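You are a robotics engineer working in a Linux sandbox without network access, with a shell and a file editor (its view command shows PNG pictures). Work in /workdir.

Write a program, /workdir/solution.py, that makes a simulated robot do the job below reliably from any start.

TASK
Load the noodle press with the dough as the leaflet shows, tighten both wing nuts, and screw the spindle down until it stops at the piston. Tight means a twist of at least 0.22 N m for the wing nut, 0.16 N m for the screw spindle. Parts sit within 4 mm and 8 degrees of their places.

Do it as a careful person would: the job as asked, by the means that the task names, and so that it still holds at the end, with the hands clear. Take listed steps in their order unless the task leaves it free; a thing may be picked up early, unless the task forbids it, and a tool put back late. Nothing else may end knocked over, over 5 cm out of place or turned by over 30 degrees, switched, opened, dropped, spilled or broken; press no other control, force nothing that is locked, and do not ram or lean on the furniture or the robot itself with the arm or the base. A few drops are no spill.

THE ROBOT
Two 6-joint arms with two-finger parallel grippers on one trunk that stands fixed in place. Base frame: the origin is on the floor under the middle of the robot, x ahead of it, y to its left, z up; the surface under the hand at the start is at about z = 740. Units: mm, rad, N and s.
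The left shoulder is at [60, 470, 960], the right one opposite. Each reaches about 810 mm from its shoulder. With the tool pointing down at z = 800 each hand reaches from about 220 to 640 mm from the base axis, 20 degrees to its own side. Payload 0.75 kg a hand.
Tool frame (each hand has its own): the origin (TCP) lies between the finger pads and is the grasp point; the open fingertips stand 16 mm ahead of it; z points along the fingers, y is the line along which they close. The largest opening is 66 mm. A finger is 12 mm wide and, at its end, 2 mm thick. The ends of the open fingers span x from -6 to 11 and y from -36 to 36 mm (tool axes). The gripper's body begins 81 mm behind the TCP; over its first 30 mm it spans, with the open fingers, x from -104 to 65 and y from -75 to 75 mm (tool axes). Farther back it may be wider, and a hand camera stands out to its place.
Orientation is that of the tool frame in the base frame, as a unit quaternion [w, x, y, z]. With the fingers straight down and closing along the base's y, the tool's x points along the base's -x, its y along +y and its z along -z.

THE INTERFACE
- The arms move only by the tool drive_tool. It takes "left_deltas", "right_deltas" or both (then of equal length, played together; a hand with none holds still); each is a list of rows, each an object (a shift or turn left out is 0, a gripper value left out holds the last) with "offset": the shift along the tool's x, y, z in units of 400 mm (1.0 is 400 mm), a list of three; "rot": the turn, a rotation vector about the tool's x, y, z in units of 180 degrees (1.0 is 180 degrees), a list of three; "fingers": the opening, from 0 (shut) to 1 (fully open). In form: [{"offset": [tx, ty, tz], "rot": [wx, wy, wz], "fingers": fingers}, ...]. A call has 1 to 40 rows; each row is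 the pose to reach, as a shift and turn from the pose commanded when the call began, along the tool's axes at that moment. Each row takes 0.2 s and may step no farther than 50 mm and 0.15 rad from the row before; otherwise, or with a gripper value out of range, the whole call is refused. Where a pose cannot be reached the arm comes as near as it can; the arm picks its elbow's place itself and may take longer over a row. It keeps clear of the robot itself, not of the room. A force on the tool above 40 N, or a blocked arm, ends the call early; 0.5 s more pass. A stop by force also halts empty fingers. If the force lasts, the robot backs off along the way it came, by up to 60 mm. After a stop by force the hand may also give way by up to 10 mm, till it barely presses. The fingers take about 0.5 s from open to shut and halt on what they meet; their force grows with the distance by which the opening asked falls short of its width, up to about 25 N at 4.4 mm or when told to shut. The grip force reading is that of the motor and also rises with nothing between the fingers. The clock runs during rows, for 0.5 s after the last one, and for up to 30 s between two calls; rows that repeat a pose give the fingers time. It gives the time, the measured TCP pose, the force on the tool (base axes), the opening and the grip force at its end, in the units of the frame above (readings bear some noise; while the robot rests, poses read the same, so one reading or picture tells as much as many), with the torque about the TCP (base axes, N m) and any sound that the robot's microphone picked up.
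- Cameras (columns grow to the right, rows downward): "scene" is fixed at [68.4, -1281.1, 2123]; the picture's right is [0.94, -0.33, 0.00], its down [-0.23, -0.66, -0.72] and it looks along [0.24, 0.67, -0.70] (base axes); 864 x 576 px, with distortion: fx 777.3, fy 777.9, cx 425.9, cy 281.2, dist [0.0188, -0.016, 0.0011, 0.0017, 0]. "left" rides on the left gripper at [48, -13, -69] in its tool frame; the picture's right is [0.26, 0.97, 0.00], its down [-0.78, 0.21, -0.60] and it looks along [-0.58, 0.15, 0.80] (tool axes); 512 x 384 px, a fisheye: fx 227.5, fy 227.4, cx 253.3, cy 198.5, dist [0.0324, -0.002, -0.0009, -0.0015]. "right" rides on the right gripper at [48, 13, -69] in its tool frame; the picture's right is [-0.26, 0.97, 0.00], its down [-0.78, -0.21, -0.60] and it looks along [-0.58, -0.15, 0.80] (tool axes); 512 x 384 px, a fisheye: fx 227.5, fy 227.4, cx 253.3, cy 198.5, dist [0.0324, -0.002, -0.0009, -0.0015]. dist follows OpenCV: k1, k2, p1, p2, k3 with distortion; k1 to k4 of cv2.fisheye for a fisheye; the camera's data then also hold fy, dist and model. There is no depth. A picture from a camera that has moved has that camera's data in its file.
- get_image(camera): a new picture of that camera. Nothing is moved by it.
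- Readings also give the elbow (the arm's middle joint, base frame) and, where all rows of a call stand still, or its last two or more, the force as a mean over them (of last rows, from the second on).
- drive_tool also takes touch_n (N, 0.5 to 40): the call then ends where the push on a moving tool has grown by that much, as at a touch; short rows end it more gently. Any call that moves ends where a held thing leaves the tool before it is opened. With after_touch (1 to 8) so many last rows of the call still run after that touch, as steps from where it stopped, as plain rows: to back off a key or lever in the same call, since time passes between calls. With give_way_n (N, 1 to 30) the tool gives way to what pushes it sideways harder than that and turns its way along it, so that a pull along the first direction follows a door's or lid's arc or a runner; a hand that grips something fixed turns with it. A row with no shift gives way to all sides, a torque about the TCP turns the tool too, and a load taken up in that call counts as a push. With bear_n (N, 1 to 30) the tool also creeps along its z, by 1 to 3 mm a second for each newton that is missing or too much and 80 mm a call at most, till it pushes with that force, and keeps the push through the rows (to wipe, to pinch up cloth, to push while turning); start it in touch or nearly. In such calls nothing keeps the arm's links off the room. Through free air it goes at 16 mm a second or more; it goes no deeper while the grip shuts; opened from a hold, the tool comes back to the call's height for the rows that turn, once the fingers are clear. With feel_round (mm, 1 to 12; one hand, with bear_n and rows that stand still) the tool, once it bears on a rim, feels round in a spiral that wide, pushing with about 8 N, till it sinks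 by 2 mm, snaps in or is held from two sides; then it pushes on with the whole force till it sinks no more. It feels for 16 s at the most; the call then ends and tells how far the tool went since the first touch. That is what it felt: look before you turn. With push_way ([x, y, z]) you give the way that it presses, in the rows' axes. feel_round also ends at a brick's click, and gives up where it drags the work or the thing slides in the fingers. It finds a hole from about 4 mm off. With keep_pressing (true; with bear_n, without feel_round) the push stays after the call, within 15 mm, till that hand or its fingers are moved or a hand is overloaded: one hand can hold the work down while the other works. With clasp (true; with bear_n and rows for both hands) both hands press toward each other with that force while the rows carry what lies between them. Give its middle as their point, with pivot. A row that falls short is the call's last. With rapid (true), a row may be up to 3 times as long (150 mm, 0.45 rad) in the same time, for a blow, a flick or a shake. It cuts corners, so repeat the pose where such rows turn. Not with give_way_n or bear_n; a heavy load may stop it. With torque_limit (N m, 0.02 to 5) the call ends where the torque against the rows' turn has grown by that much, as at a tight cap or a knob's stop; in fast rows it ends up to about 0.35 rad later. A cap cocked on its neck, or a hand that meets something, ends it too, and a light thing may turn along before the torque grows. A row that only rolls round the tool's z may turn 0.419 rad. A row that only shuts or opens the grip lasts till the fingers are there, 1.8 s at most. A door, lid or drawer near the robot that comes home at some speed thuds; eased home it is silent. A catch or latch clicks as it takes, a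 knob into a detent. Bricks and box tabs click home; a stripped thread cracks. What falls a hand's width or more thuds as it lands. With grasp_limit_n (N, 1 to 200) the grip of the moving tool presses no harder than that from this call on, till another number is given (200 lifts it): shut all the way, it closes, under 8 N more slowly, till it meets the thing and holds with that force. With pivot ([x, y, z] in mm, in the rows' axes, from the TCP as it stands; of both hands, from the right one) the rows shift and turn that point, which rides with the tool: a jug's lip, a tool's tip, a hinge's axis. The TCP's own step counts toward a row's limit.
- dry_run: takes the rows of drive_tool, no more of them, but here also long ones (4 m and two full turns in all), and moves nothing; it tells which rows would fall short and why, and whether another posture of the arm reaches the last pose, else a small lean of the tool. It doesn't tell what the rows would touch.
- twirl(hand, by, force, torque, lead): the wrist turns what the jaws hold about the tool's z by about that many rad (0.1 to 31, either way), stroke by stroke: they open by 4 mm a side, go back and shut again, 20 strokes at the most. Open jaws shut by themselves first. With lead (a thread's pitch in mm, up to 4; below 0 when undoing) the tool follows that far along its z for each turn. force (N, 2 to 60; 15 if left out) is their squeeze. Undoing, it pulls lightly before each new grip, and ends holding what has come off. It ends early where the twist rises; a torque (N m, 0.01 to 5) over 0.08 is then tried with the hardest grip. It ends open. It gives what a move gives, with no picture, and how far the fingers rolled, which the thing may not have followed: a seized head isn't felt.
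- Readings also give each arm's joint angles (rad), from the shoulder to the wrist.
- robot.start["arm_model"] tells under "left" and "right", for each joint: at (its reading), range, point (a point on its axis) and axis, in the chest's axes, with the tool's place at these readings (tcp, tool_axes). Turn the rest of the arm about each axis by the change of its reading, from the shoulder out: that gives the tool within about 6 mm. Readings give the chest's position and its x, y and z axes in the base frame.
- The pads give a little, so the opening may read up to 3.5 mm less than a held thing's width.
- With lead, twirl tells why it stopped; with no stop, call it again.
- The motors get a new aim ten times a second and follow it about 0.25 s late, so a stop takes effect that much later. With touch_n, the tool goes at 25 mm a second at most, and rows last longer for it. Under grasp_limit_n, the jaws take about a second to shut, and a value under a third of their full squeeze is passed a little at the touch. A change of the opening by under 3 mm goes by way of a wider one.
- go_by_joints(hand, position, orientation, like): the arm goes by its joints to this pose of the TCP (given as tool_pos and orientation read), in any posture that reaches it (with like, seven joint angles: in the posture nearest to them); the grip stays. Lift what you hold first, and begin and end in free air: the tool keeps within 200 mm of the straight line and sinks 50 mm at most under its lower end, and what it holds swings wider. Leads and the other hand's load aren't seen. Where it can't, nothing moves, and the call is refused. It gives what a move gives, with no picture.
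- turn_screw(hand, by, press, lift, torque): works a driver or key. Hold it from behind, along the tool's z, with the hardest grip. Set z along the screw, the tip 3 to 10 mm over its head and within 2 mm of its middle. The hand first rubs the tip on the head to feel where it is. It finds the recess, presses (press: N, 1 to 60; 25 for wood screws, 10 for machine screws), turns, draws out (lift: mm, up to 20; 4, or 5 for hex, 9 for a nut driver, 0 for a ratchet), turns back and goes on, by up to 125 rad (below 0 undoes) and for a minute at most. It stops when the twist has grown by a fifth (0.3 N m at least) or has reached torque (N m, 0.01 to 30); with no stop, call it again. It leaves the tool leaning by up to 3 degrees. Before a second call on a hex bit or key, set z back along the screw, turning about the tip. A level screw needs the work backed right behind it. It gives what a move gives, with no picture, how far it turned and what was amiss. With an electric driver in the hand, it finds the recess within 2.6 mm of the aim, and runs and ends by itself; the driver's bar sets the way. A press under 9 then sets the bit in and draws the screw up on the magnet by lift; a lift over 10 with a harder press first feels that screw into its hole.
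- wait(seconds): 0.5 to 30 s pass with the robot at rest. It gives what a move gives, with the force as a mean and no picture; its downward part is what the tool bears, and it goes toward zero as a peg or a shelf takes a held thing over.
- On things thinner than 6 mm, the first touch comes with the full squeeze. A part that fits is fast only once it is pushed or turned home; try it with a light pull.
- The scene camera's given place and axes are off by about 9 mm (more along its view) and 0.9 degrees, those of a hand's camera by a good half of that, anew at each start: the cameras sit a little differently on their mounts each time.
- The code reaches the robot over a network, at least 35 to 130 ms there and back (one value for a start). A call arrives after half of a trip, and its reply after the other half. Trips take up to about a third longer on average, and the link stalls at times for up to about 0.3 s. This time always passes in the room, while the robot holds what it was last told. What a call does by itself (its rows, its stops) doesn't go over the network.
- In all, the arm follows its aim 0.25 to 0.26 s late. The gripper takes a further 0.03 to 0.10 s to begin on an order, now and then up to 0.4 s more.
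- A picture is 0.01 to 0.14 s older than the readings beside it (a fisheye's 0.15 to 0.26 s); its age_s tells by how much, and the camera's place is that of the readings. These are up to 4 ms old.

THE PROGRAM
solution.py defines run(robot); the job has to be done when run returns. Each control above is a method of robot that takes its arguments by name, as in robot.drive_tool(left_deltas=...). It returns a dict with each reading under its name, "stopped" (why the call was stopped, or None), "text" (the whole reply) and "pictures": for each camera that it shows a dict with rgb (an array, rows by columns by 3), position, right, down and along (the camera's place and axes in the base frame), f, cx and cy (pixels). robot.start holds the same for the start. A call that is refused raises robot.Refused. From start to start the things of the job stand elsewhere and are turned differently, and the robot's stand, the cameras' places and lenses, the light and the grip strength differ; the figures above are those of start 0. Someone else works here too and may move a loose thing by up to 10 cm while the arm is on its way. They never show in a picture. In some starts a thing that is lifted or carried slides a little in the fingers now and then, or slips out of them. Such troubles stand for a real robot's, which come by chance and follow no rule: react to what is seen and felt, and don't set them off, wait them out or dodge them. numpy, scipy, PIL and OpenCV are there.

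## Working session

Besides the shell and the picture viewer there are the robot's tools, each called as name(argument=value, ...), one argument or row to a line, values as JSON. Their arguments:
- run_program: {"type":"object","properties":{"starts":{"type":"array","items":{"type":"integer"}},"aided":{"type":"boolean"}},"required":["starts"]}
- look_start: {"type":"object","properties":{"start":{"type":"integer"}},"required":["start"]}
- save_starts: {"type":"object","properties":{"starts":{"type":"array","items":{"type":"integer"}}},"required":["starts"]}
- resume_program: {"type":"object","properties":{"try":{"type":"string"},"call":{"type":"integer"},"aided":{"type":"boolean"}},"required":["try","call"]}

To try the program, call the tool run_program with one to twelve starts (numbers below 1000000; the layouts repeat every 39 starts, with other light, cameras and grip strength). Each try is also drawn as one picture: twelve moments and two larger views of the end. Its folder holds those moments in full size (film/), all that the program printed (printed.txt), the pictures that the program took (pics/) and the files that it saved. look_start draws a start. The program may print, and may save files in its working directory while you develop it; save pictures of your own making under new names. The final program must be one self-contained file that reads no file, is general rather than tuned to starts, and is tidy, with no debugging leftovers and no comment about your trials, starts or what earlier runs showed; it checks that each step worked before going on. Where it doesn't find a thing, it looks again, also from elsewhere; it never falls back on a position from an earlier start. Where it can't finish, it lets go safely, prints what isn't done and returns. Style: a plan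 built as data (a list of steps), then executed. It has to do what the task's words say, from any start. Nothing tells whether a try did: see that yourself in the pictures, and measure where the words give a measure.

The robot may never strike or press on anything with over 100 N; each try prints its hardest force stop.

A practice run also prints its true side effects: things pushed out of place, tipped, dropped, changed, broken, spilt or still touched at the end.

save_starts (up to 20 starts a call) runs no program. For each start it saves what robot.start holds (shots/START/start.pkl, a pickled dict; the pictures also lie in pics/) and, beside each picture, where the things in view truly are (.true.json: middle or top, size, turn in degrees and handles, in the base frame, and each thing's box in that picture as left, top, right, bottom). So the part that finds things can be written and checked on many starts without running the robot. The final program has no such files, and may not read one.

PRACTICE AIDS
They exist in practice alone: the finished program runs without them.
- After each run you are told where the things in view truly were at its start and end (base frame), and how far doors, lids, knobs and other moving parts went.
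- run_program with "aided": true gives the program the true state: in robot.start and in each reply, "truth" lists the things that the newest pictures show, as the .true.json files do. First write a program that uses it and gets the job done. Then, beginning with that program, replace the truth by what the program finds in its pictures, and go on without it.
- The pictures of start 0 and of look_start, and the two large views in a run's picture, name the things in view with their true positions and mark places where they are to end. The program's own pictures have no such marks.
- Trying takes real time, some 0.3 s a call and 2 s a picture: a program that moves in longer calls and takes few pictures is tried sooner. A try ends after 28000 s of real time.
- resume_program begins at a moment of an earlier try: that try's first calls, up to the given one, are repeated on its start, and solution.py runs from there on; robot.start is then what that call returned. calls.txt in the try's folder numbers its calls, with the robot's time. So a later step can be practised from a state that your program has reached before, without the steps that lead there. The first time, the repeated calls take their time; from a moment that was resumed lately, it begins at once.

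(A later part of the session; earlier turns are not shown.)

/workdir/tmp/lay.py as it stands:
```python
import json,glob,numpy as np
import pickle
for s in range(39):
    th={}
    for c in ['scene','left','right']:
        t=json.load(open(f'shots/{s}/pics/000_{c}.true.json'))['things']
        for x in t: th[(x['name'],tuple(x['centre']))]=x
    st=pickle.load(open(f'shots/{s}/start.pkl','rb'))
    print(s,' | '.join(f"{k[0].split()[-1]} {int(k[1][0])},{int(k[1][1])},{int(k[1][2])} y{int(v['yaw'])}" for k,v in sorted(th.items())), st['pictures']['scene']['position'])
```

```bash
cd /workdir && cat proto.py dv.py mk.sh mke.sh mont.py
```

```text
from geo import *
from kin import *
from est import *
from parts import *
import pickle, os, time
np.set_printoptions(precision=2, suppress=True, linewidth=200)
DEG=np.array([1,1,1,57.3,57.3,57.3]); R=math.radians
NAMES={'noodle disc':'disc','press barrel':'barrel','rice dough roll':'dough','piston':'piston','bridge bar':'bar','wing nut':'nut','screw spindle':'spindle','parts block':'block','press stand':'stand'}
def true_pose(t):
    c=t['centre']
    if t['name']=='press stand':
        y=math.radians(t['yaw']+90); return upright(c[0]-24*math.cos(y),c[1]-24*math.sin(y),740,y)
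    return upright(c[0],c[1],t['foot_top_z'][0],math.radians(t['yaw']))
BAND=np.array([[-4,0,-14,-3,0,-7],[4,22,0,3,6,7]])/1000.
class Pk(pickle.Pickler):
    def persistent_id(s,o): return o.__name__ if isinstance(o,type) and globals().get(o.__name__) is o and o.__module__==Pk.__module__ else None
class Un(pickle.Unpickler):
    def persistent_load(s,n): return globals()[n]
class P:
    def __init__(s,robot):
        s.r=robot; s.last=robot.start; s.log=[('start',{},robot.start)]; s.n=0; s.loud=True
        s.cmd={h:read_pose(s.last,h) for h in SIDE}; s.band={h:BAND.copy() for h in SIDE}; s.slot={}; s.held={}
    def keep(s,name):
        d={k:v for k,v in s.__dict__.items() if k not in('r','log')}; Pk(open(name+'.pkl','wb')).dump(d); print('CHECKPOINT',name,'call',s.n)
    def save(s): pickle.dump(s.log,open('log.pkl','wb'))
    def call(s,name,**kw):
        r=getattr(s.r,name)(**kw); s.n+=1
        if 'left_tool_pos' in r: s.last=r
        s.log.append((name,kw,dict(r,cmd=dict(s.cmd)))); return r
    def pose(s,h): return s.E.tool(h,read_joints(s.last,h),read_pose(s.last,h))
    def at(s,n): return s.E.pose(s.slot[n])
    def show(s,h,tag=''):
        r=s.last
        if s.loud: print(f"  #{s.n} {tag}{h[0]} t={r['time']} at {s.pose(h)[:3,3] if hasattr(s,'E') else ''} lag {gap(read_pose(r,h),s.cmd[h])*DEG} F {r[h+'_force']} T {r[h+'_wrist_torque']} w {r[h+'_grip_width']} gf {r[h+'_finger_force']} {r['stopped'] or ''} {r.get('sound','')}")
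    def extra(s):
        t=[l for l in s.last['text'].split('\n') if not l.startswith(('left_','right_','chest','time','truth','left joints','right joints'))]
        print('   text:',t)
    def rows(s,h,poses,g=None,**kw):
        T0=s.cmd[h]; rows=[]; q0=read_joints(s.last,h)
        for k,T in enumerate(poses):
            D=inverse(T0)@T; row=dict(offset=list(D[:3,3]/400),rot=list(turn_of(D)/math.pi))
            if g is not None: row['fingers']=float(g if np.isscalar(g) else g[k])
            rows.append(row)
        s.cmd[h]=poses[-1]
        r=s.call('drive_tool',**{h+'_deltas':rows},**kw)
        if 'commanded pose is now the measured one' in (r['stopped'] or ''): s.cmd[h]=read_pose(r,h)
        s.show(h)
        if r['stopped'] or r.get('sound'): s.extra()
        return r
    def tocmd(s,h,T):
        return chain(h,joints_for(h,T)-s.E.offsets(h))[0] if hasattr(s,'E') else T
    def line(s,h,C,g=None,step=30,astep=.12,hold=0,**kw):
        T0=s.cmd[h]; d=gap(C,T0)
        n=int(max(1,math.ceil(np.linalg.norm(d[:3])/step),math.ceil(np.linalg.norm(d[3:])/astep)))
        return s.rows(h,[nudge(T0,d*k/n) for k in list(range(1,n+1))+[n]*hold],g,**kw)
    def by(s,h,v,**kw): return s.line(h,nudge(s.cmd[h],np.r_[v,0,0,0]),**kw)
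    def jmove(s,h,T,g=None,hold=1):
        q0=joints_for(h,s.cmd[h]);q1=joints_for(h,s.tocmd(h,T))
        for n in range(1,80):
            Q=[chain(h,q0+(q1-q0)*k/n)[0] for k in range(n+1)]
            G=np.array([gap(a,b) for a,b in zip(Q,Q[1:])])
            if np.linalg.norm(G[:,:3],axis=1).max()<40 and np.linalg.norm(G[:,3:],axis=1).max()<.145: break
        Q=Q[1:]+Q[-1:]*hold
        while Q: s.rows(h,Q[:40],g); Q=Q[40:]
    def aim(s,h,T,point=np.zeros(3),fine=False):
        """command that should bring the tool to T, allowing for each joint's play"""
        cur=s.pose(h); q=joints_for(h,read_pose(s.last,h)); c=joints_for(h,s.cmd[h])
        if fine:
            _,pts,ax=chain(h,q+s.E.offsets(h)); p=carry(cur,point)
            J=np.hstack([np.cross(ax,p-pts),ax]).T; e=np.r_[carry(T,point)-p,gap(T,cur)[3:]]
            W=np.array([1,1,.35,22,22,30]); D=np.array([110,150,110,25,25,15])
            d=np.linalg.solve((J.T*W**2)@J+np.diag(D**2.),J.T@(W**2*e))
            stay=np.abs(d)<np.array([.003,.003,.003,0,0,0])
            D=np.where(stay,1e5,D); d=np.linalg.solve((J.T*W**2)@J+np.diag(D**2.),J.T@(W**2*e))
        else:
            d=joints_for(h,T)-joints_for(h,cur); stay=np.abs(d)<.002
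        b=s.band[h]; new=np.where(stay,c,q+d-np.where(d>0,b[0],b[1]))
        if fine: new[3:]=c[3:]+.85*d[3:]
        return chain(h,new)[0],q,np.where(stay,0,d),new
    def go(s,h,T,point=np.zeros(3),fine=False,**kw):
        C,q,d,c=s.aim(h,T,point,fine); r=s.line(h,C,**kw)
        q1=joints_for(h,read_pose(s.last,h)); b=s.band[h]
        if not r['stopped']:
          for j in range(6):
            if d[j]==0 or (fine and j>2): continue
            k=int(d[j]<0); b[k,j]+=.6*(q1[j]-c[j]-b[k,j])
        return r
    def settle(s,h,T,point=np.zeros(3),tol=.6,ztol=1.5,n=8):
        loud=s.loud; s.loud=False; hist=[]
        for k in range(n+1):
            cur=s.pose(h); e=carry(T,point)-carry(cur,point); a=np.linalg.norm(gap(T,cur)[3:]); hist.append((round(float(np.hypot(*e[:2])),1),round(float(e[2]),1),round(a*57.3,1)))
            if (np.hypot(*e[:2])<tol and abs(e[2])<ztol and a<.025) or k==n: break
            s.go(h,T,point,fine=np.linalg.norm(e)<4 and a<.025)
        s.loud=loud; print('  settle',' '.join(f'{a}/{b}/{c}' for a,b,c in hist))
    def grip(s,h,w,**kw): return s.rows(h,[s.cmd[h]]*2,w/66,**kw)
    def view(s,h):
        r=s.call('get_image',camera=h); s.truth=r.get('truth')
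        return View(h,Picture(r['pictures'][h]),read_joints(s.last,h),read_pose(s.last,h),s.last[h+'_grip_width'])
    def tell(s,*names):
        for t in s.truth or []:
            if NAMES.get(t['name']) in names: print('   TRUE',t['name'],t['centre'],t['yaw'],'tilt',t['tilt'],t['foot_top_z'])
    def others(s,v,name):
        cam=inverse(s.E.camera(v)); o=[(fingers_shape(v.width),inverse(s.E.mount(v.hand)))]
        for n in s.slot:
            if n==name: continue
            if v.hand in s.held and s.held[v.hand][0]==n: o.append((SHAPES[n.rstrip('12')],inverse(s.E.mount(v.hand))@s.held[v.hand][1]))
            else: o.append((SHAPES[n.rstrip('12')],cam@s.at(n)))
        return o
    def sight(s,v,name,least=.35):
        T,sp=s.E.expect(v,s.slot[name])
        T2,sh,I=hunt(v.picture,SHAPES[name.rstrip('12')],T,sp,s.others(v,name))
        if sh>least: s.E.note(v,s.slot[name],T2,I)
        print('  sight',name,round(sh,2),gap(T2,T)*DEG,'->',s.at(name)[:3,3],round(yaw_of(s.at(name))*57.3,1))
        return inverse(v.picture.told*0+np.eye(4))@s.E.mount(v.hand)@T2
    def loosen(s,name,doubt=(2,2,.2,.002,.002,.02),pose=None):
        s.slot[name]=s.E.add(s.at(name) if pose is None else pose,doubt)
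    def inhand(s,v,doubt=(1.5,.7,1.5,.02,.04,.02)):
        name,G=s.held[v.hand]; M=s.E.mount(v.hand); Rm=M[:3,:3].T
        T2,sh,I=hunt(v.picture,SHAPES[name.rstrip('12')],inverse(M)@G,block_diag(Rm,Rm)@np.diag(doubt),s.others(v,name))
        print('  inhand',name,round(sh,2),gap(M@T2,G)*DEG)
        if sh>.3: s.held[v.hand]=(name,M@T2)
    def begin(s,truth,first=None):
        M={}
        for h in SIDE:
            st=first or s.r.start; pic=Picture(st['pictures'][h]); M[h],sh=find_mount(pic,inverse(pic.told)@read_pose(st,h),st[h+'_grip_width']); print(h,'mount',sh,M[h][:3,3])
        for h in SIDE: s.jmove(h,park(h))
        s.E=Estimate(M)
        for t in truth:
            n=NAMES.get(t['name'])
            if n=='nut': n='nut2' if 'nut1' in s.slot else 'nut1'
            if n: s.slot[n]=s.E.add(true_pose(t),[.6,.6,.3,.001,.001,.01])
        c=s.at('stand')[:3,3]
        for h in SIDE:
            for da,dist,z,lean in ((0,60,1050,.25),(.5,30,1060,.4),(-.5,100,1030,.2)):
                b=bearing(h,c); T=pointing(np.r_[c[:2]-dist*np.array([math.cos(b+da),math.sin(b+da)]),z],b+da*1.5,lean,b)
                while stretch(h,T)>590: T[:2,3]-=10*np.array([math.cos(b),math.sin(b)])
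                s.jmove(h,T); s.sight(s.view(h),'stand')
            s.jmove(h,park(h))
        print('offsets',[s.E.offsets(h)*57.3 for h in SIDE])
    def pick(s,h,name,grasp,opening,force=200,up=60):
        """grasp(pose of thing)->tool pose"""
        T=grasp(s.at(name)); s.jmove(h,within_reach(h,lifted(T,130)),opening/66); s.go(h,lifted(T,45),hold=1)
        s.sight(s.view(h),name); T=grasp(s.at(name))
        s.go(h,lifted(T,25)); s.settle(h,lifted(T,20),tol=1.2,ztol=3); s.go(h,lifted(T,4),step=10); s.settle(h,T,tol=1,ztol=1)
        G=inverse(s.pose(h))@s.at(name); s.grip(h,0,grasp_limit_n=force); G[1,3]=0; s.held[h]=(name,G)
        T=s.pose(h); s.go(h,lifted(T,5)); s.go(h,lifted(T,30),step=10); s.go(h,within_reach(h,lifted(T,30+up)),hold=1); s.inhand(s.view(h)); s.tell(name.rstrip('12'))
        print('  held at',(s.pose(h)@s.held[h][1])[:3,3],turn_of(s.pose(h)@s.held[h][1])*57.3)
    def carry_to(s,h,goal,above=25,high=1060):
        """goal()->pose of the held thing"""
        T=goal()@inverse(s.held[h][1]); cur=s.pose(h)
        s.jmove(h,within_reach(h,lifted(cur,max(0,T[2,3]+above+20-cur[2,3])))); s.jmove(h,within_reach(h,lifted(T,above+20))); s.go(h,within_reach(h,lifted(T,above),597),hold=1)
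    def line_up(s,h,goal,above,ref='stand'):
        v=s.view(h); s.inhand(v,(.7,.4,.7,.01,.02,.01)); s.sight(v,ref)
        G=s.held[h][1]; T=lifted(goal()@inverse(G),above); s.go(h,lifted(T,3)); s.settle(h,T,G[:3,3]); return T
def lifted(T,z): return nudge(T,np.r_[0,0,z,0,0,0])
def park(h): return pointing((330,SIDE[h]*400,1020),0)
def tip_at(place,yaw,lean,toward,ahead=8):
    """tool pose with the pad's point (4,0,ahead) over the place and the lowest tip corner at its height"""
    T=pointing((0,0,0),yaw,lean,toward); p=T[:3,:3]@[4,0,ahead]
    low=min((T[:3,:3]@[x,0,15.3])[2] for x in (-1,9)); T[:3,3]=np.array(place)-[p[0],p[1],low]; return T
def resume(robot,path):
    d=P(robot); d.__dict__.update(Un(open('/workdir/runs/'+path+'.pkl','rb')).load()); return d
def obstacles(d,*skip): return np.vstack([carry(d.at(n),SKINS[n.rstrip('12')]) for n in d.slot if n not in skip])
def okay(h,T,far=597):
    q=joints_for(h,T); return q is not None and stretch(h,T)<far and abs(q[5])<2.9 and q[4]>.25 and q[4]<2.1 and abs(q[3])<2.9
def room(h,w,T,pts,ups=(0,15,35,60)):
    H=hand_shape(h,w); return min(clearance(H,lifted(T,z),pts) for z in ups)
def best_spin(d,h,w,G,base,skip,spins=range(-180,180,5),up=50):
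    pts=obstacles(d,*skip); out=[]
    for a in spins:
        T=base@upright(0,0,0,R(a))@inverse(G)
        if okay(h,T) and okay(h,lifted(T,up),603): out.append((round(room(h,w,T,pts),1),a,round(stretch(h,T))))
    out.sort(reverse=True); print('  spins',np.array(out[:3]).tolist()); return R(out[0][1])
def best_grasp(d,h,name,height,ahead,w_open,w_free,goal,yaws=None,spins=range(-180,180,10),need=4,up=50):
    O=d.at(name); p1=obstacles(d,name); 
    for lean in range(0,70,5):
        res=[]
        for flip in (0,180):
            picks=[]
            for a in (yaws if yaws is not None else range(-180,180,10)):
                a=R(a)+yaw_of(O); T=tip_at(O[:3,3]+Z*height,a+R(flip),R(lean),a,ahead)
                if okay(h,T) and okay(h,lifted(T,110),603): picks.append((min(room(h,w_open,T,p1),12)-stretch(h,T)/500+1,a,T))
            if not picks: continue
            c,a,T=max(picks,key=lambda p:p[0]); G=inverse(T)@O; places=[]
            for b in spins:
                U=goal@upright(0,0,0,R(b))@inverse(G)
                if okay(h,U) and okay(h,lifted(U,up),603): places.append((room(h,w_free,U,p1),b))
            if places: res.append((min(c,max(places)[0]),a,flip,max(places)[1]))
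        if res and max(res)[0]>need:
            c,a,flip,b=max(res); print('  grasp',name,'lean',lean,'flip',flip,'head',round(a*57.3),'spin',b,'room',round(c,1))
            return (lambda O:tip_at(O[:3,3]+Z*height,a+R(flip),R(lean),a,ahead)),R(b)
def peck(d,h,goal,depth=5,tries=10,sink=2.5,look=True,ref='stand'):
    bias=np.zeros(6); bias[2]=0
    def hop(z,off=np.zeros(2),up=True):
        G=d.held[h][1]; O=nudge(goal(),np.r_[off,z,0,0,0]); C=d.tocmd(h,nudge(O,bias)@inverse(G)); top=max(z+8,6)-z
        d.rows(h,[lifted(C,top*k) for k in ((1,1) if up else ())+(.75,.5,.25,0)]); e=gap(d.pose(h)@G,O); return e
    loud=d.loud; d.loud=False
    e=hop(14); bias-=e
    for k in range(3):
        e=hop(5); bias-=e*(1 if k==0 else .6); print('   rehearse',e*DEG)
        if look and k<2: v=d.view(h); d.inhand(v,(.5,.3,.5,.007,.015,.007)); d.sight(v,ref)
    offs=[(0,0),(0,0)]+[(1.2*math.cos(a),1.2*math.sin(a)) for a in np.arange(6)*R(60)]+[(2.4*math.cos(a),2.4*math.sin(a)) for a in np.arange(12)*R(30)]
    for k in range(tries):
        e=hop(-depth,np.array(offs[k]),up=k>0); print('   peck',np.round(offs[k],1),e*DEG,'z',round(e[2]-depth,1),d.last[h+'_force'])
        if e[2]-depth<-sink: d.loud=loud; return True
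        bias[:2]-=.4*e[:2]
    d.loud=loud
def rows2(s,paths,g=None,**kw):
    arg={}
    for h,poses in paths.items():
        T0=s.cmd[h]; rows=[]
        for T in poses:
            D=inverse(T0)@T; row=dict(offset=list(D[:3,3]/400),rot=list(turn_of(D)/math.pi))
            if g is not None: row['fingers']=float(g)
            rows.append(row)
        s.cmd[h]=poses[-1]; arg[h+'_deltas']=rows
    r=s.call('drive_tool',**arg,**kw)
    for h in paths:
        if 'commanded pose is now the measured one' in (r['stopped'] or ''): s.cmd[h]=read_pose(r,h)
        s.show(h)
def by2(s,v,n,hold=1): rows2(s,{h:[nudge(s.cmd[h],np.r_[v,0,0,0]*min(k,n)/n) for k in range(1,n+1+hold)] for h in SIDE})
def back(T,d): return T@frame((0,0,-d))
def find_mount(picture, told, width):
    fingers, found = fingers_shape(width), []
    grid = lattice((shift_of(X), 18, 25), (shift_of(Y), 18, 25), (shift_of(Z), 2.5, 3))
    for depth in np.linspace(-28, 28, 9):
        found.append(search(picture, fingers, nudge(told, shift_of(Z * depth)), grid))
    found.sort(key=lambda f: -f[1])
    fits = [fit(picture, fingers, pose, np.diag([5, 5, 5, .005, .005, .005]), anchor=told, reaches=(8, 6, 4, 3, 2, 2)) for pose, _ in found[:3]]
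    pose, share, _ = max(fits, key=lambda f: f[1])
    return inverse(pose), share
import json,pickle
from PIL import Image
from geo import *
np.set_printoptions(precision=2, suppress=True, linewidth=200)
def load(path):
    s=json.load(open(path[:-4]+'.json')); s['rgb']=np.array(Image.open(path).convert('RGB')); return Picture(s)
def draw(pic,items,sc=3,crop=None,gamma=0.75):
    im=(255*(pic.rgb/255.)**gamma).astype(np.uint8)
    if crop is None: crop=(0,0,pic.width,pic.height)
    l,t,r,b=[int(v) for v in crop]; l=max(l,0);t=max(t,0)
    im=cv2.resize(im[t:b,l:r],None,fx=sc,fy=sc,interpolation=cv2.INTER_CUBIC).copy()
    for px,col in items:
        for u,v in px:
            cv2.circle(im,(int(((u-l+.5)*sc-.5)*16),int(((v-t+.5)*sc-.5)*16)),20,col,-1,cv2.LINE_AA,4)
    return im
def sheet(ims,cols,path='/workdir/tmp/m.png'):
    h=max(i.shape[0] for i in ims);w=max(i.shape[1] for i in ims)
    W=np.zeros((h*((len(ims)+cols-1)//cols),w*cols,3),np.uint8)
    for k,i in enumerate(ims): W[(k//cols)*h:(k//cols)*h+i.shape[0],(k%cols)*w:(k%cols)*w+i.shape[1]]=i
    Image.fromarray(W).save(path)
def truth(s):
    th={}
    for c in ['scene','left','right']:
        for x in json.load(open(f'/workdir/shots/{s%39}/pics/000_{c}.true.json'))['things']: th[(x['name'],tuple(x['centre']))]=x
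    return list(th.values())
from kin import *
exec(open('/workdir/dev.py').read())
def shots(run):
    """(hand, Picture, last readings, truth things) for each picture of a dev log"""
    out=[]; last=None
    for n,kw,r in pickle.load(open(f'/workdir/runs/{run}/log.pkl','rb')):
        if 'left_tool_pos' in r: last=r
        if n=='get_image': out.append((kw['camera'],Picture(r['pictures'][kw['camera']]),last,r.get('truth')))
    return out
def bundle(p,free,obs,groups,reaches,verbose=True,psd=5.0):
    """obs: (picture, group key, build(p)->solids, others(pose)->scene). groups: key->[anchor, spread, state]"""
    p=dict(p); p0=dict(p); keys=list(groups); off={}; n=len(free)
    for k in keys: off[k]=n; n+=groups[k][1].shape[1]
    for reach in reaches:
        rows=[]; cache={}
        for pic,k,build,others in obs:
            a,sp,st=groups[k]; T=nudge(a,sp@st)
            if build not in cache: cache[build]=[build(p)]+[build({**p,f:p[f]+.02}) for f in free]
            B=cache[build]
            e=Edges(pic,B[0],T,others(T) if others else ())
            if len(e.points)<8: continue
            sh,sure=match(pic,e,reach); eye=inverse(T)[:3,3]
            J=np.array([np.sum((pic.pixels(carry(T,outline_of(b,eye)[0][e.index]))-e.pixels)*e.normals,1)/.02 for b in B[1:]]).T.reshape(len(sh),len(free))
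            rows.append((np.r_[np.arange(len(free)),off[k]+np.arange(len(st))].astype(int),np.hstack([J,slopes(pic,e,T)@sp]),sh,sure))
        x=np.zeros(n); cur=np.r_[[(p[f]-p0[f])/psd**2 for f in free],np.concatenate([groups[k][2] for k in keys])]
        for wd in (reach,reach/2,max(reach/3,.6)):
            H=np.diag(np.r_[[1/psd**2]*len(free),np.ones(n-len(free))]); b=-cur.copy()
            for i,J,sh,sure in rows:
                w=sure/(1+((sh-J@x[i])/wd)**2)**2
                H[np.ix_(i,i)]+=J.T*w@J; b[i]+=J.T*w@sh
            x=np.linalg.solve(H,b)
        for j,f in enumerate(free): p[f]+=x[j]
        for k in keys: groups[k][2]=groups[k][2]+x[off[k]:off[k]+len(groups[k][2])]
        res=np.concatenate([sh-J@x[i] for i,J,sh,s in rows]); su=np.concatenate([r[3] for r in rows])
    if verbose:
        sd=np.sqrt(np.diag(np.linalg.inv(H)))
        print('share',np.mean(su*(abs(res)<1)).round(3),'med',np.median(abs(res)).round(3)); print('dict('+', '.join(f'{f}={p[f]:.2f}' for f in p)+')'); print({f:round(float(s),2) for f,s in zip(free,sd) if s>.3})
    return p
#!/bin/bash
cd /workdir; cat "$@" | grep -v -E '^from (geo|kin|models|dv|see|act|est|parts|arm|plan|job|find) import' > solution.py
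#!/bin/bash
# mke.sh START : experiment build with that layout's truth embedded
cd /workdir; python3 -c "
from dv import truth
print('TRUTH=',[{k:t[k] for k in ('name','centre','yaw','foot_top_z')} for t in truth($1)])" > tmp/truth.py
./mk.sh geo.py kin.py est.py parts.py proto.py tmp/truth.py exp.py
import sys
from PIL import Image, ImageDraw
# usage: mont.py cols scale [crop=l,t,r,b] files...
cols=int(sys.argv[1]); sc=float(sys.argv[2]); fs=sys.argv[3:]; crop=None
if fs[0].startswith('crop='): crop=tuple(map(int,fs[0][5:].split(','))); fs=fs[1:]
ims=[Image.open(f).convert('RGB') for f in fs]
if crop: ims=[m.crop(crop) for m in ims]
ims=[m.resize((int(m.width*sc),int(m.height*sc)),Image.BICUBIC) for m in ims]
w=max(m.width for m in ims);h=max(m.height for m in ims)
W=Image.new('RGB',(w*cols,h*((len(ims)+cols-1)//cols)))
for i,(m,f) in enumerate(zip(ims,fs)):
    ImageDraw.Draw(m).text((3,3),f.split('/')[-1][:-4],fill=(255,0,255)); W.paste(m,((i%cols)*w,(i//cols)*h))
W.save('/workdir/tmp/m.png')
```

```bash
cd /workdir && python3 tmp/lay.py; ls runs tmp; cat tmp/lagfit.py; cat shots/8/pics/000_scene.true.json | head -c 3000
```

```text
0 bar 435,-387,750 y45 | disc 627,275,782 y66 | block 615,247,760 y-114 | piston 423,-141,762 y-70 | barrel 388,220,775 y83 | stand 544,20,844 y-90 | roll 346,27,762 y26 | spindle 603,220,786 y-24 | saucer 420,340,745 y90 | nut 460,-259,752 y53 | nut 620,-210,752 y143 [   68.4 -1281.1  2123. ]
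1 bar 508,-220,750 y95 | disc 487,247,782 y130 | block 506,224,760 y-50 | piston 392,-276,762 y-158 | barrel 327,129,775 y129 | stand 494,20,844 y-90 | roll 341,29,762 y-78 | spindle 525,201,786 y40 | saucer 370,340,745 y90 | nut 389,-364,752 y-179 | nut 539,-337,752 y48 [  97.  -760.5 1515. ]
2 bar 503,-269,750 y-60 | disc 570,303,782 y62 | block 556,277,760 y-118 | piston 406,-92,762 y101 | barrel 413,220,775 y-110 | stand 544,20,844 y-90 | roll 399,147,762 y-94 | spindle 542,250,786 y-28 | saucer 420,340,745 y90 | nut 337,-368,752 y-71 | nut 418,-337,752 y36 [-276.3  390.  1420.8]
3 bar 424,-135,750 y-98 | disc 539,385,782 y100 | piston 350,-127,762 y-49 | barrel 467,226,775 y136 | stand 544,70,844 y-90 | roll 570,233,762 y-19 | spindle 549,326,786 y10 | nut 336,-247,752 y-180 | nut 399,-320,752 y-151 [ 255.2 -760.5 1411.2]
4 bar 461,-400,750 y159 | leaflet 673,-211,873 y-85 | disc 559,244,782 y63 | block 545,217,760 y-117 | piston 316,-261,762 y74 | barrel 441,329,775 y-95 | stand 444,-30,844 y-90 | roll 290,-57,762 y172 | spindle 531,190,786 y-27 | saucer 320,290,745 y90 | nut 362,-321,752 y179 | nut 515,-182,752 y-90 [   74.3 -1115.1  1607.6]
5 bar 595,-193,750 y163 | disc 493,342,782 y113 | block 504,315,760 y-67 | piston 311,-89,762 y-38 | barrel 341,63,775 y-8 | stand 494,20,844 y-90 | roll 545,449,762 y86 | spindle 516,287,786 y23 | saucer 370,340,745 y90 | nut 351,-340,752 y-25 | nut 435,-256,752 y56 [ 256.2 -582.3 1696.9]
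6 bar 303,-178,750 y91 | leaflet 661,-362,873 y-85 | disc 576,330,782 y102 | block 583,301,760 y-78 | piston 411,-186,762 y-58 | barrel 316,149,775 y85 | stand 494,20,844 y-90 | roll 414,474,762 y160 | spindle 589,271,786 y12 | saucer 370,340,745 y90 | nut 328,-446,752 y155 | nut 465,-265,752 y-166 [-675.3  841.5 2129.5]
7 bar 566,-223,750 y87 | disc 669,189,782 y80 | piston 299,-62,762 y-105 | barrel 319,46,775 y-153 | stand 494,20,844 y-90 | roll 341,171,762 y-100 | spindle 659,130,786 y-10 | saucer 370,340,745 y90 | nut 435,-252,752 y123 | nut 492,-168,752 y7 [ 261.8 -879.2 1445.4]
8 bar 370,-188,750 y-177 | leaflet 699,-178,873 y-86 | disc 523,286,782 y63 | block 510,260,760 y-117 | piston 277,12,762 y-149 | barrel 438,491,775 y98 | stand 444,70,844 y-90 | roll 304,146,762 y-131 | spindle 496,233,786 y-27 | saucer 320,390,745 y90 | nut 475,-69,752 y38 | nut 527,-277,752 y167 [ -311.6 -1142.8  1973.1]
9 bar 350,-358,750 y-18 | leaflet 660,-308,873 y-91 | disc 621,295,782 y73 | piston 335,-66,762 y175 | barrel 676,128,775 y99 | stand 494,20,844 y-90 | roll 300,405,762 y-106 | spindle 603,238,786 y-17 | saucer 370,340,745 y90 | nut 416,-193,752 y-3 | nut 520,-266,752 y129 [  13.4 -733.3 2002.8]
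10 bar 495,-201,750 y-2 | disc 698,292,782 y114 | piston 375,-99,762 y-122 | barrel 337,254,775 y60 | stand 544,70,844 y-90 | roll 434,240,762 y8 | spindle 722,237,786 y24 | saucer 420,390,745 y90 | nut 383,-204,752 y158 | nut 564,-269,752 y-142 [ 282.4 -558.6 1636.9]
11 bar 502,-243,750 y-33 | disc 532,307,782 y77 | block 525,278,760 y-103 | piston 382,-236,762 y52 | barrel 325,92,775 y-157 | stand 494,20,844 y-90 | roll 645,89,762 y5 | spindle 518,248,786 y-13 | saucer 370,340,745 y90 | nut 309,-189,752 y142 | nut 513,-333,752 y100 [ 229.4 -652.2 1513. ]
12 bar 621,-164,750 y112 | disc 578,323,782 y53 | block 560,299,760 y-127 | piston 351,7,762 y-110 | barrel 412,279,775 y-74 | stand 544,70,844 y-90 | roll 363,129,762 y-165 | spindle 542,275,786 y-37 | saucer 420,390,745 y90 | nut 360,-224,752 y-166 | nut 509,-169,752 y-65 [ 166.5  677.1 1525.9]
13 bar 539,-227,750 y-43 | disc 630,325,782 y61 | block 616,299,760 y-119 | piston 392,-40,762 y145 | barrel 344,69,775 y-165 | stand 544,70,844 y-90 | roll 404,258,762 y-145 | spindle 601,273,786 y-29 | saucer 420,390,745 y90 | nut 323,-237,752 y-159 | nut 405,-138,752 y-121 [ 370.9  980.5 1792.7]
14 bar 296,-57,750 y-78 | disc 542,307,782 y65 | piston 349,-181,762 y144 | barrel 631,148,775 y-167 | stand 494,20,844 y-90 | roll 298,231,762 y-134 | spindle 517,253,786 y-25 | nut 350,-288,752 y157 | nut 402,-384,752 y160 [ 169.7 1127.7 1985.1]
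15 bar 531,-308,750 y-3 | disc 651,116,782 y99 | block 655,86,760 y-81 | piston 316,-275,762 y4 | barrel 313,89,775 y-159 | stand 494,-30,844 y-90 | roll 454,427,762 y-39 | spindle 660,57,786 y9 | saucer 370,290,745 y90 | nut 301,-474,752 y-105 | nut 443,-356,752 y12 [ 190.3  558.4 1742.9]
16 bar 522,-355,750 y117 | disc 550,204,782 y117 | block 563,177,760 y-63 | piston 327,-211,762 y66 | barrel 343,-52,775 y82 | stand 494,-80,844 y-90 | roll 333,103,762 y120 | spindle 576,150,786 y27 | saucer 370,240,745 y90 | nut 298,-321,752 y-8 | nut 430,-317,752 y55 [ 323.6 -854.9 1465.5]
17 bar 523,-366,750 y68 | disc 450,264,782 y89 | block 449,234,760 y-91 | piston 283,28,762 y-160 | barrel 580,138,775 y95 | stand 444,20,844 y-90 | roll 379,437,762 y9 | spindle 448,204,786 y-1 | saucer 320,340,745 y90 | nut 343,-148,752 y-87 | nut 358,-208,752 y18 [-453.5 -716.2 1683.1]
18 bar 635,-307,750 y128 | disc 634,195,782 y83 | piston 507,-248,762 y-11 | barrel 355,-1,775 y-155 | stand 544,-30,844 y-90 | roll 538,328,762 y-180 | spindle 627,135,786 y-7 | saucer 420,290,745 y90 | nut 406,-159,752 y102 | nut 444,-304,752 y47 [-133.  -841.2 2257.8]
19 bar 583,-331,750 y144 | disc 546,228,782 y125 | block 563,204,760 y-55 | piston 357,-143,762 y-87 | barrel 376,-15,775 y12 | stand 544,-30,844 y-90 | roll 359,104,762 y162 | spindle 581,179,786 y35 | saucer 420,290,745 y90 | nut 396,-343,752 y63 | nut 486,-239,752 y-160 [ 233.7 -798.  1576.6]
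20 bar 468,-213,750 y109 | disc 474,293,782 y74 | block 466,264,760 y-106 | piston 306,-60,762 y5 | barrel 287,199,775 y27 | stand 444,20,844 y-90 | roll 433,444,762 y47 | spindle 458,235,786 y-16 | saucer 320,340,745 y90 | nut 363,-224,752 y159 | nut 376,-321,752 y-135 [-691.7  983.4 1937.6]
21 bar 478,-220,750 y121 | disc 548,270,782 y92 | block 548,240,760 y-88 | piston 305,-191,762 y-10 | barrel 289,69,775 y38 | stand 444,-30,844 y-90 | roll 350,422,762 y-100 | spindle 549,210,786 y2 | saucer 320,290,745 y90 | nut 308,-272,752 y23 | nut 418,-345,752 y45 [ 242.9 -677.9 1562.9]
22 bar 529,-346,750 y-171 | disc 567,311,782 y83 | piston 303,-202,762 y95 | barrel 350,116,775 y73 | stand 494,20,844 y-90 | roll 347,-51,762 y-177 | spindle 559,251,786 y-7 | saucer 370,340,745 y90 | nut 343,-294,752 y72 | nut 481,-191,752 y139 [  36.4   70.1 2198.6]
23 bar 564,-207,750 y-75 | disc 513,396,782 y85 | block 511,366,760 y-95 | piston 308,-32,762 y-14 | barrel 448,241,775 y-52 | stand 494,70,844 y-90 | roll 312,205,762 y-45 | spindle 508,336,786 y-5 | saucer 370,390,745 y90 | nut 274,-192,752 y67 | nut 533,-89,752 y164 [-633.3 -902.6 1960.4]
24 bar 353,-267,750 y124 | leaflet 734,-160,873 y-86 | disc 539,322,782 y115 | block 551,294,760 y-65 | piston 298,-62,762 y62 | barrel 318,76,775 y102 | stand 494,70,844 y-90 | roll 504,460,762 y-137 | spindle 564,267,786 y25 | saucer 370,390,745 y90 | nut 443,-254,752 y70 | nut 532,-323,752 y129 [  15.    99.6 2197. ]
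25 bar 566,-222,750 y94 | disc 543,225,782 y86 | block 541,195,760 y-94 | piston 483,-188,762 y0 | barrel 691,114,775 y-109 | stand 544,-30,844 y-90 | roll 654,335,762 y71 | spindle 539,165,786 y-4 | saucer 420,290,745 y90 | nut 333,-355,752 y-95 | nut 445,-290,752 y39 [ 322.5 -614.2 1711.7]
26 bar 567,-193,750 y99 | disc 526,434,782 y68 | block 515,406,760 y-112 | piston 287,-162,762 y-142 | barrel 338,124,775 y-49 | stand 494,120,844 y-90 | roll 651,265,762 y178 | spindle 504,378,786 y-22 | saucer 370,440,745 y90 | nut 461,-72,752 y71 | nut 500,-311,752 y-108 [  55.5 -540.1 1952.3]
27 bar 552,-508,750 y152 | leaflet 794,-307,873 y-97 | disc 605,245,782 y60 | block 590,219,760 y-120 | piston 385,-173,762 y121 | barrel 426,99,775 y-38 | stand 544,-80,844 y-90 | roll 381,-83,762 y-74 | spindle 575,193,786 y-30 | saucer 420,240,745 y90 | nut 371,-293,752 y33 | nut 452,-322,752 y42 [ 198.2 -653.2 1707.2]
28 bar 525,-264,750 y-9 | disc 498,335,782 y96 | block 501,305,760 y-84 | piston 284,-67,762 y7 | barrel 304,30,775 y40 | stand 494,20,844 y-90 | roll 627,162,762 y159 | spindle 505,275,786 y6 | saucer 370,340,745 y90 | nut 276,-181,752 y-16 | nut 393,-423,752 y172 [-108.6  483.4 1984.2]
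29 bar 657,-239,750 y-90 | disc 605,294,782 y75 | block 597,265,760 y-105 | piston 497,-212,762 y-148 | barrel 362,58,775 y-92 | stand 594,20,844 y-90 | roll 450,17,762 y35 | spindle 589,236,786 y-15 | saucer 470,340,745 y90 | nut 478,-347,752 y-65 | nut 527,-137,752 y-24 [ 329.1 -744.1 1459.8]
30 bar 530,-282,750 y121 | disc 487,322,782 y107 | block 496,293,760 y-73 | piston 511,-113,762 y56 | barrel 391,271,775 y-12 | stand 494,70,844 y-90 | roll 299,497,762 y-12 | spindle 505,264,786 y17 | saucer 370,390,745 y90 | nut 369,-144,752 y-42 | nut 385,-314,752 y32 [ 144.4 -806.6 1478.6]
31 bar 485,-288,750 y-66 | disc 637,231,782 y94 | block 640,201,760 y-86 | piston 305,-117,762 y90 | barrel 542,176,775 y-4 | stand 494,20,844 y-90 | roll 486,429,762 y-175 | spindle 642,171,786 y4 | saucer 370,340,745 y90 | nut 308,-344,752 y105 | nut 369,-189,752 y25 [-402.4  983.3 2149.6]
32 bar 507,-153,750 y124 | disc 644,332,782 y60 | block 629,306,760 y-120 | piston 398,-13,762 y92 | barrel 322,331,775 y-21 | stand 544,120,844 y-90 | roll 457,269,762 y-10 | spindle 615,280,786 y-30 | saucer 420,440,745 y90 | nut 337,-227,752 y100 | nut 350,-146,752 y-142 [-281.1  407.8 1460.4]
33 bar 600,-175,750 y-49 | disc 632,303,782 y117 | block 646,276,760 y-63 | piston 363,-62,762 y122 | barrel 472,229,775 y8 | stand 544,20,844 y-90 | roll 399,104,762 y-114 | spindle 660,249,786 y27 | saucer 420,340,745 y90 | nut 332,-219,752 y23 | nut 416,-305,752 y-116 [ 156.5 -782.7 1515.4]
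34 bar 624,-190,750 y-121 | disc 610,344,782 y96 | piston 427,-148,762 y-167 | barrel 432,7,775 y81 | stand 594,70,844 y-90 | roll 414,121,762 y3 | spindle 617,284,786 y6 | nut 485,-355,752 y140 | nut 497,-193,752 y-14 [ 345.1  505.6 1638.6]
35 bar 446,-324,750 y-3 | disc 648,314,782 y119 | piston 459,-99,762 y-13 | barrel 415,-7,775 y-67 | stand 594,20,844 y-90 | roll 397,212,762 y-165 | spindle 677,261,786 y29 | nut 490,-216,752 y-82 | nut 564,-348,752 y109 [ 251.8  713.2 1403.9]
36 bar 462,-277,750 y22 | leaflet 685,-344,873 y-92 | disc 523,251,782 y91 | block 524,221,760 y-89 | piston 296,-188,762 y164 | barrel 347,-52,775 y-53 | stand 494,20,844 y-90 | roll 484,385,762 y-49 | spindle 525,191,786 y1 | saucer 370,340,745 y90 | nut 348,-329,752 y-110 | nut 434,-127,752 y59 [-414.4 -808.  1723.4]
37 bar 581,-198,750 y61 | disc 576,388,782 y68 | block 565,360,760 y-112 | piston 339,-118,762 y-88 | barrel 347,239,775 y145 | stand 494,70,844 y-90 | roll 359,47,762 y-112 | spindle 553,332,786 y-22 | saucer 370,390,745 y90 | nut 328,-43,752 y-6 | nut 363,-272,752 y-128 [-100.2  941.4 2308.7]
38 bar 500,-208,750 y-152 | disc 648,213,782 y85 | piston 377,-212,762 y-156 | barrel 324,71,775 y119 | stand 544,-30,844 y-90 | roll 510,371,762 y-33 | spindle 642,154,786 y-5 | saucer 420,290,745 y90 | nut 342,-360,752 y157 | nut 596,-357,752 y-76 [ 293.8 -595.3 1746.1]
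runs:
003_start35
004_start0
005_start8
006_start0
006_start16
006_start35
006_start8
007_start35
008_start0
009_start8
010_start8
011_start8
012_start8
013_start8
014_start8
015_start0
015_start8
016_start8
017_start8
018_start4
019_start4
020_start4
021_start4
022_start4
023_start4
024_start4
025_start4
026_start4
027_start4
028_start8

tmp:
a.py
b.py
cal6.py
cams.pkl
feas.py
fitp.py
lagfit.py
lay.py
leaf.png
lg.py
m.png
mnt.py
mnt2.py
plate.py
plot.py
truth.py
views.pkl
import sys; sys.path.insert(0,'/workdir')
from dv import *
import glob
sys.path.insert(0,'/workdir/tmp')
from plot import panel
rows=[]
for f in sorted(glob.glob('runs/0*/log.pkl')):
    try: L=pickle.load(open(f,'rb'))
    except Exception as e: print(f,e); continue
    st=int(f.split('start')[1].split('/')[0]); prev=None
    for n,kw,r in L:
        if 'left_tool_pos' not in r: continue
        if prev is not None and 'cmd' in r and n=='drive_tool' and not r['stopped'] and set(kw)<= {'left_deltas','right_deltas'} and len(kw)==1:
            h=list(kw)[0].split('_')[0]
            if r[h+'_finger_force']<5:
                q=joints_for(h,read_pose(r,h)); q0=joints_for(h,read_pose(prev,h)); c=joints_for(h,r['cmd'][h])
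                T,pts,ax=chain(h,q)
                tq=lambda j,p: np.cross(p-pts[j],-Z)@ax[j]
                rows.append(dict(run=f[5:8],st=st,h=h,q=q,d=q-q0,lag=q-c,n=len(kw[h+'_deltas']),t2=[tq(1,pts[2]),tq(1,pts[3]),tq(1,T[:3,3])],t3=[tq(2,pts[3]),tq(2,T[:3,3])],t4=[tq(3,T[:3,3])],t5=[tq(4,T[:3,3])],T=T))
        prev=r
print(len(rows)); pickle.dump(rows,open('tmp/lags.pkl','wb'))
for key in sorted({(r['st'],r['h']) for r in rows}):
    Rr=[r for r in rows if (r['st'],r['h'])==key]; print(key,len(Rr))
    for j in range(6):
        o=''
        for sg in (1,-1):
            v=np.array([r['lag'][j]*1000 for r in Rr if r['d'][j]*sg>.008 and abs(r['lag'][j])<.1])
            if len(v): o+=f'  {sg:+d}: n{len(v):3d} med {np.median(v):6.1f} sd {1.48*np.median(abs(v-np.median(v))):4.1f}'
        print('  q',j+1,o)
{"time_s": 0.0, "things": [{"name": "noodle disc", "centre": [523.0, 286.0, 782.0], "size": [53.0, 53.0, 4.0], "yaw": 63.0, "tilt": 0, "foot_top_z": [780.0, 784.0], "box": [392, 235, 411, 248]}, {"name": "press barrel", "centre": [438.0, 491.0, 775.0], "size": [54.0, 54.0, 70.0], "yaw": 98.0, "tilt": 0, "foot_top_z": [740.0, 810.0], "box": [326, 200, 347, 232]}, {"name": "rice dough roll", "centre": [304.0, 146.0, 762.0], "size": [44.0, 44.0, 45.0], "yaw": -131.0, "tilt": 0, "foot_top_z": [740.0, 785.0], "box": [343, 293, 361, 319]}, {"name": "piston", "centre": [277.0, 12.0, 762.0], "size": [48.0, 48.0, 45.0], "yaw": -149.0, "tilt": 0, "foot_top_z": [740.0, 785.0], "box": [359, 334, 380, 357]}, {"name": "bridge bar", "centre": [370.0, -188.0, 750.0], "size": [142.0, 26.0, 20.0], "yaw": -177.0, "tilt": 0, "foot_top_z": [740.0, 760.0], "box": [424, 370, 479, 406]}, {"name": "wing nut", "centre": [475.0, -69.0, 752.0], "size": [38.0, 18.0, 24.0], "yaw": 38.0, "tilt":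 0, "foot_top_z": [740.0, 764.0], "box": [457, 328, 466, 343]}, {"name": "wing nut", "centre": [527.0, -277.0, 752.0], "size": [38.0, 18.0, 24.0], "yaw": 167.0, "tilt": 0, "foot_top_z": [740.0, 764.0], "box": [527, 378, 544, 391]}, {"name": "screw spindle", "centre": [496.0, 233.0, 786.0], "size": [100.0, 19.0, 91.0], "yaw": -27.0, "tilt": 0, "foot_top_z": [740.0, 831.0], "box": [383, 239, 419, 262]}, {"name": "press stand", "centre": [444.0, 70.0, 844.0], "size": [198.0, 175.0, 208.0], "yaw": -90.0, "tilt": 0, "foot_top_z": [740.0, 948.0], "box": [370, 230, 450, 345]}, {"name": "parts block", "centre": [510.0, 260.0, 760.0], "size": [120.0, 70.0, 40.0], "yaw": -117.0, "tilt": 0, "foot_top_z": [740.0, 780.0], "box": [387, 245, 415, 267]}, {"name": "leaflet", "centre": [699.0, -178.0, 873.0], "size": [420.0, 193.0, 265.0], "yaw": -86.0, "tilt": 0, "foot_top_z": [740.0, 1005.0], "box": [479, 190, 679, 406]}, {"name": "steel saucer", "centre": [320.0, 390.0, 745.0], "size": [104.0, 101.0, 10.0], "yaw": 90.0, "tilt": 0, "foot_top_z": [740.0, 750.0], "box": [294, 244, 334, 268]}]}
```

View /workdir/start0/pics/000_scene.png

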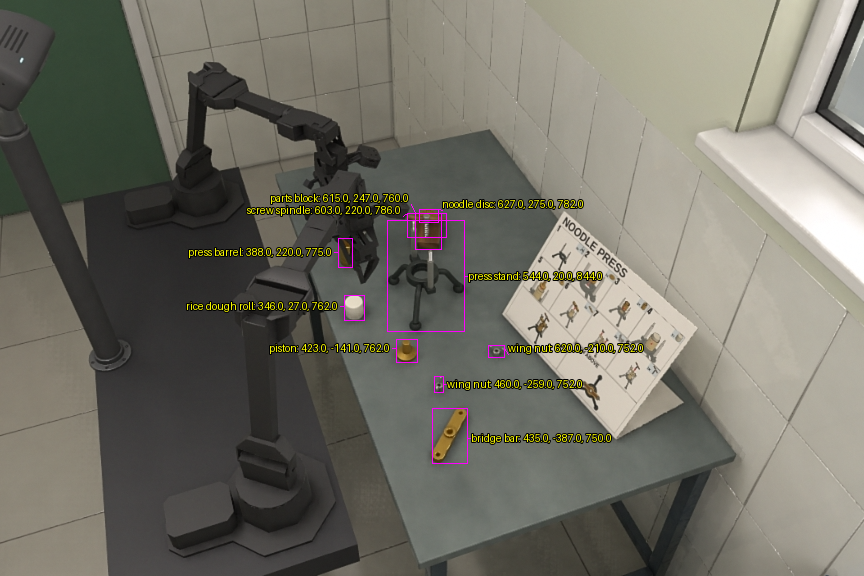

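```bash
cd /workdir && python3 mont.py 5 0.62 $(for s in 1 2 3 5 6 7 9 10 11 12 13 14 15 17 18 20 22 25 28 31; do echo shots/$s/pics/000_right.png; done) && cp tmp/m.png tmp/m1.png && ls runs/006_start35/pics | head -50
```

```text
000_left.json
000_left.png
000_right.json
000_right.png
000_scene.json
000_scene.png
003_left.json
003_left.png
004_right.json
004_right.png
005_scene.json
005_scene.png
007_left.json
007_left.png
009_left.json
009_left.png
012_left.json
012_left.png
014_left.json
014_left.png
017_left.json
017_left.png
019_left.json
019_left.png
021_left.json
021_left.png
024_left.json
024_left.png
026_left.json
026_left.png
028_left.json
028_left.png
031_left.json
031_left.png
033_left.json
033_left.png
035_left.json
035_left.png
037_left.json
037_left.png
040_left.json
040_left.png
042_left.json
042_left.png
048_left.json
048_left.png
051_left.json
051_left.png
053_left.json
053_left.png
```

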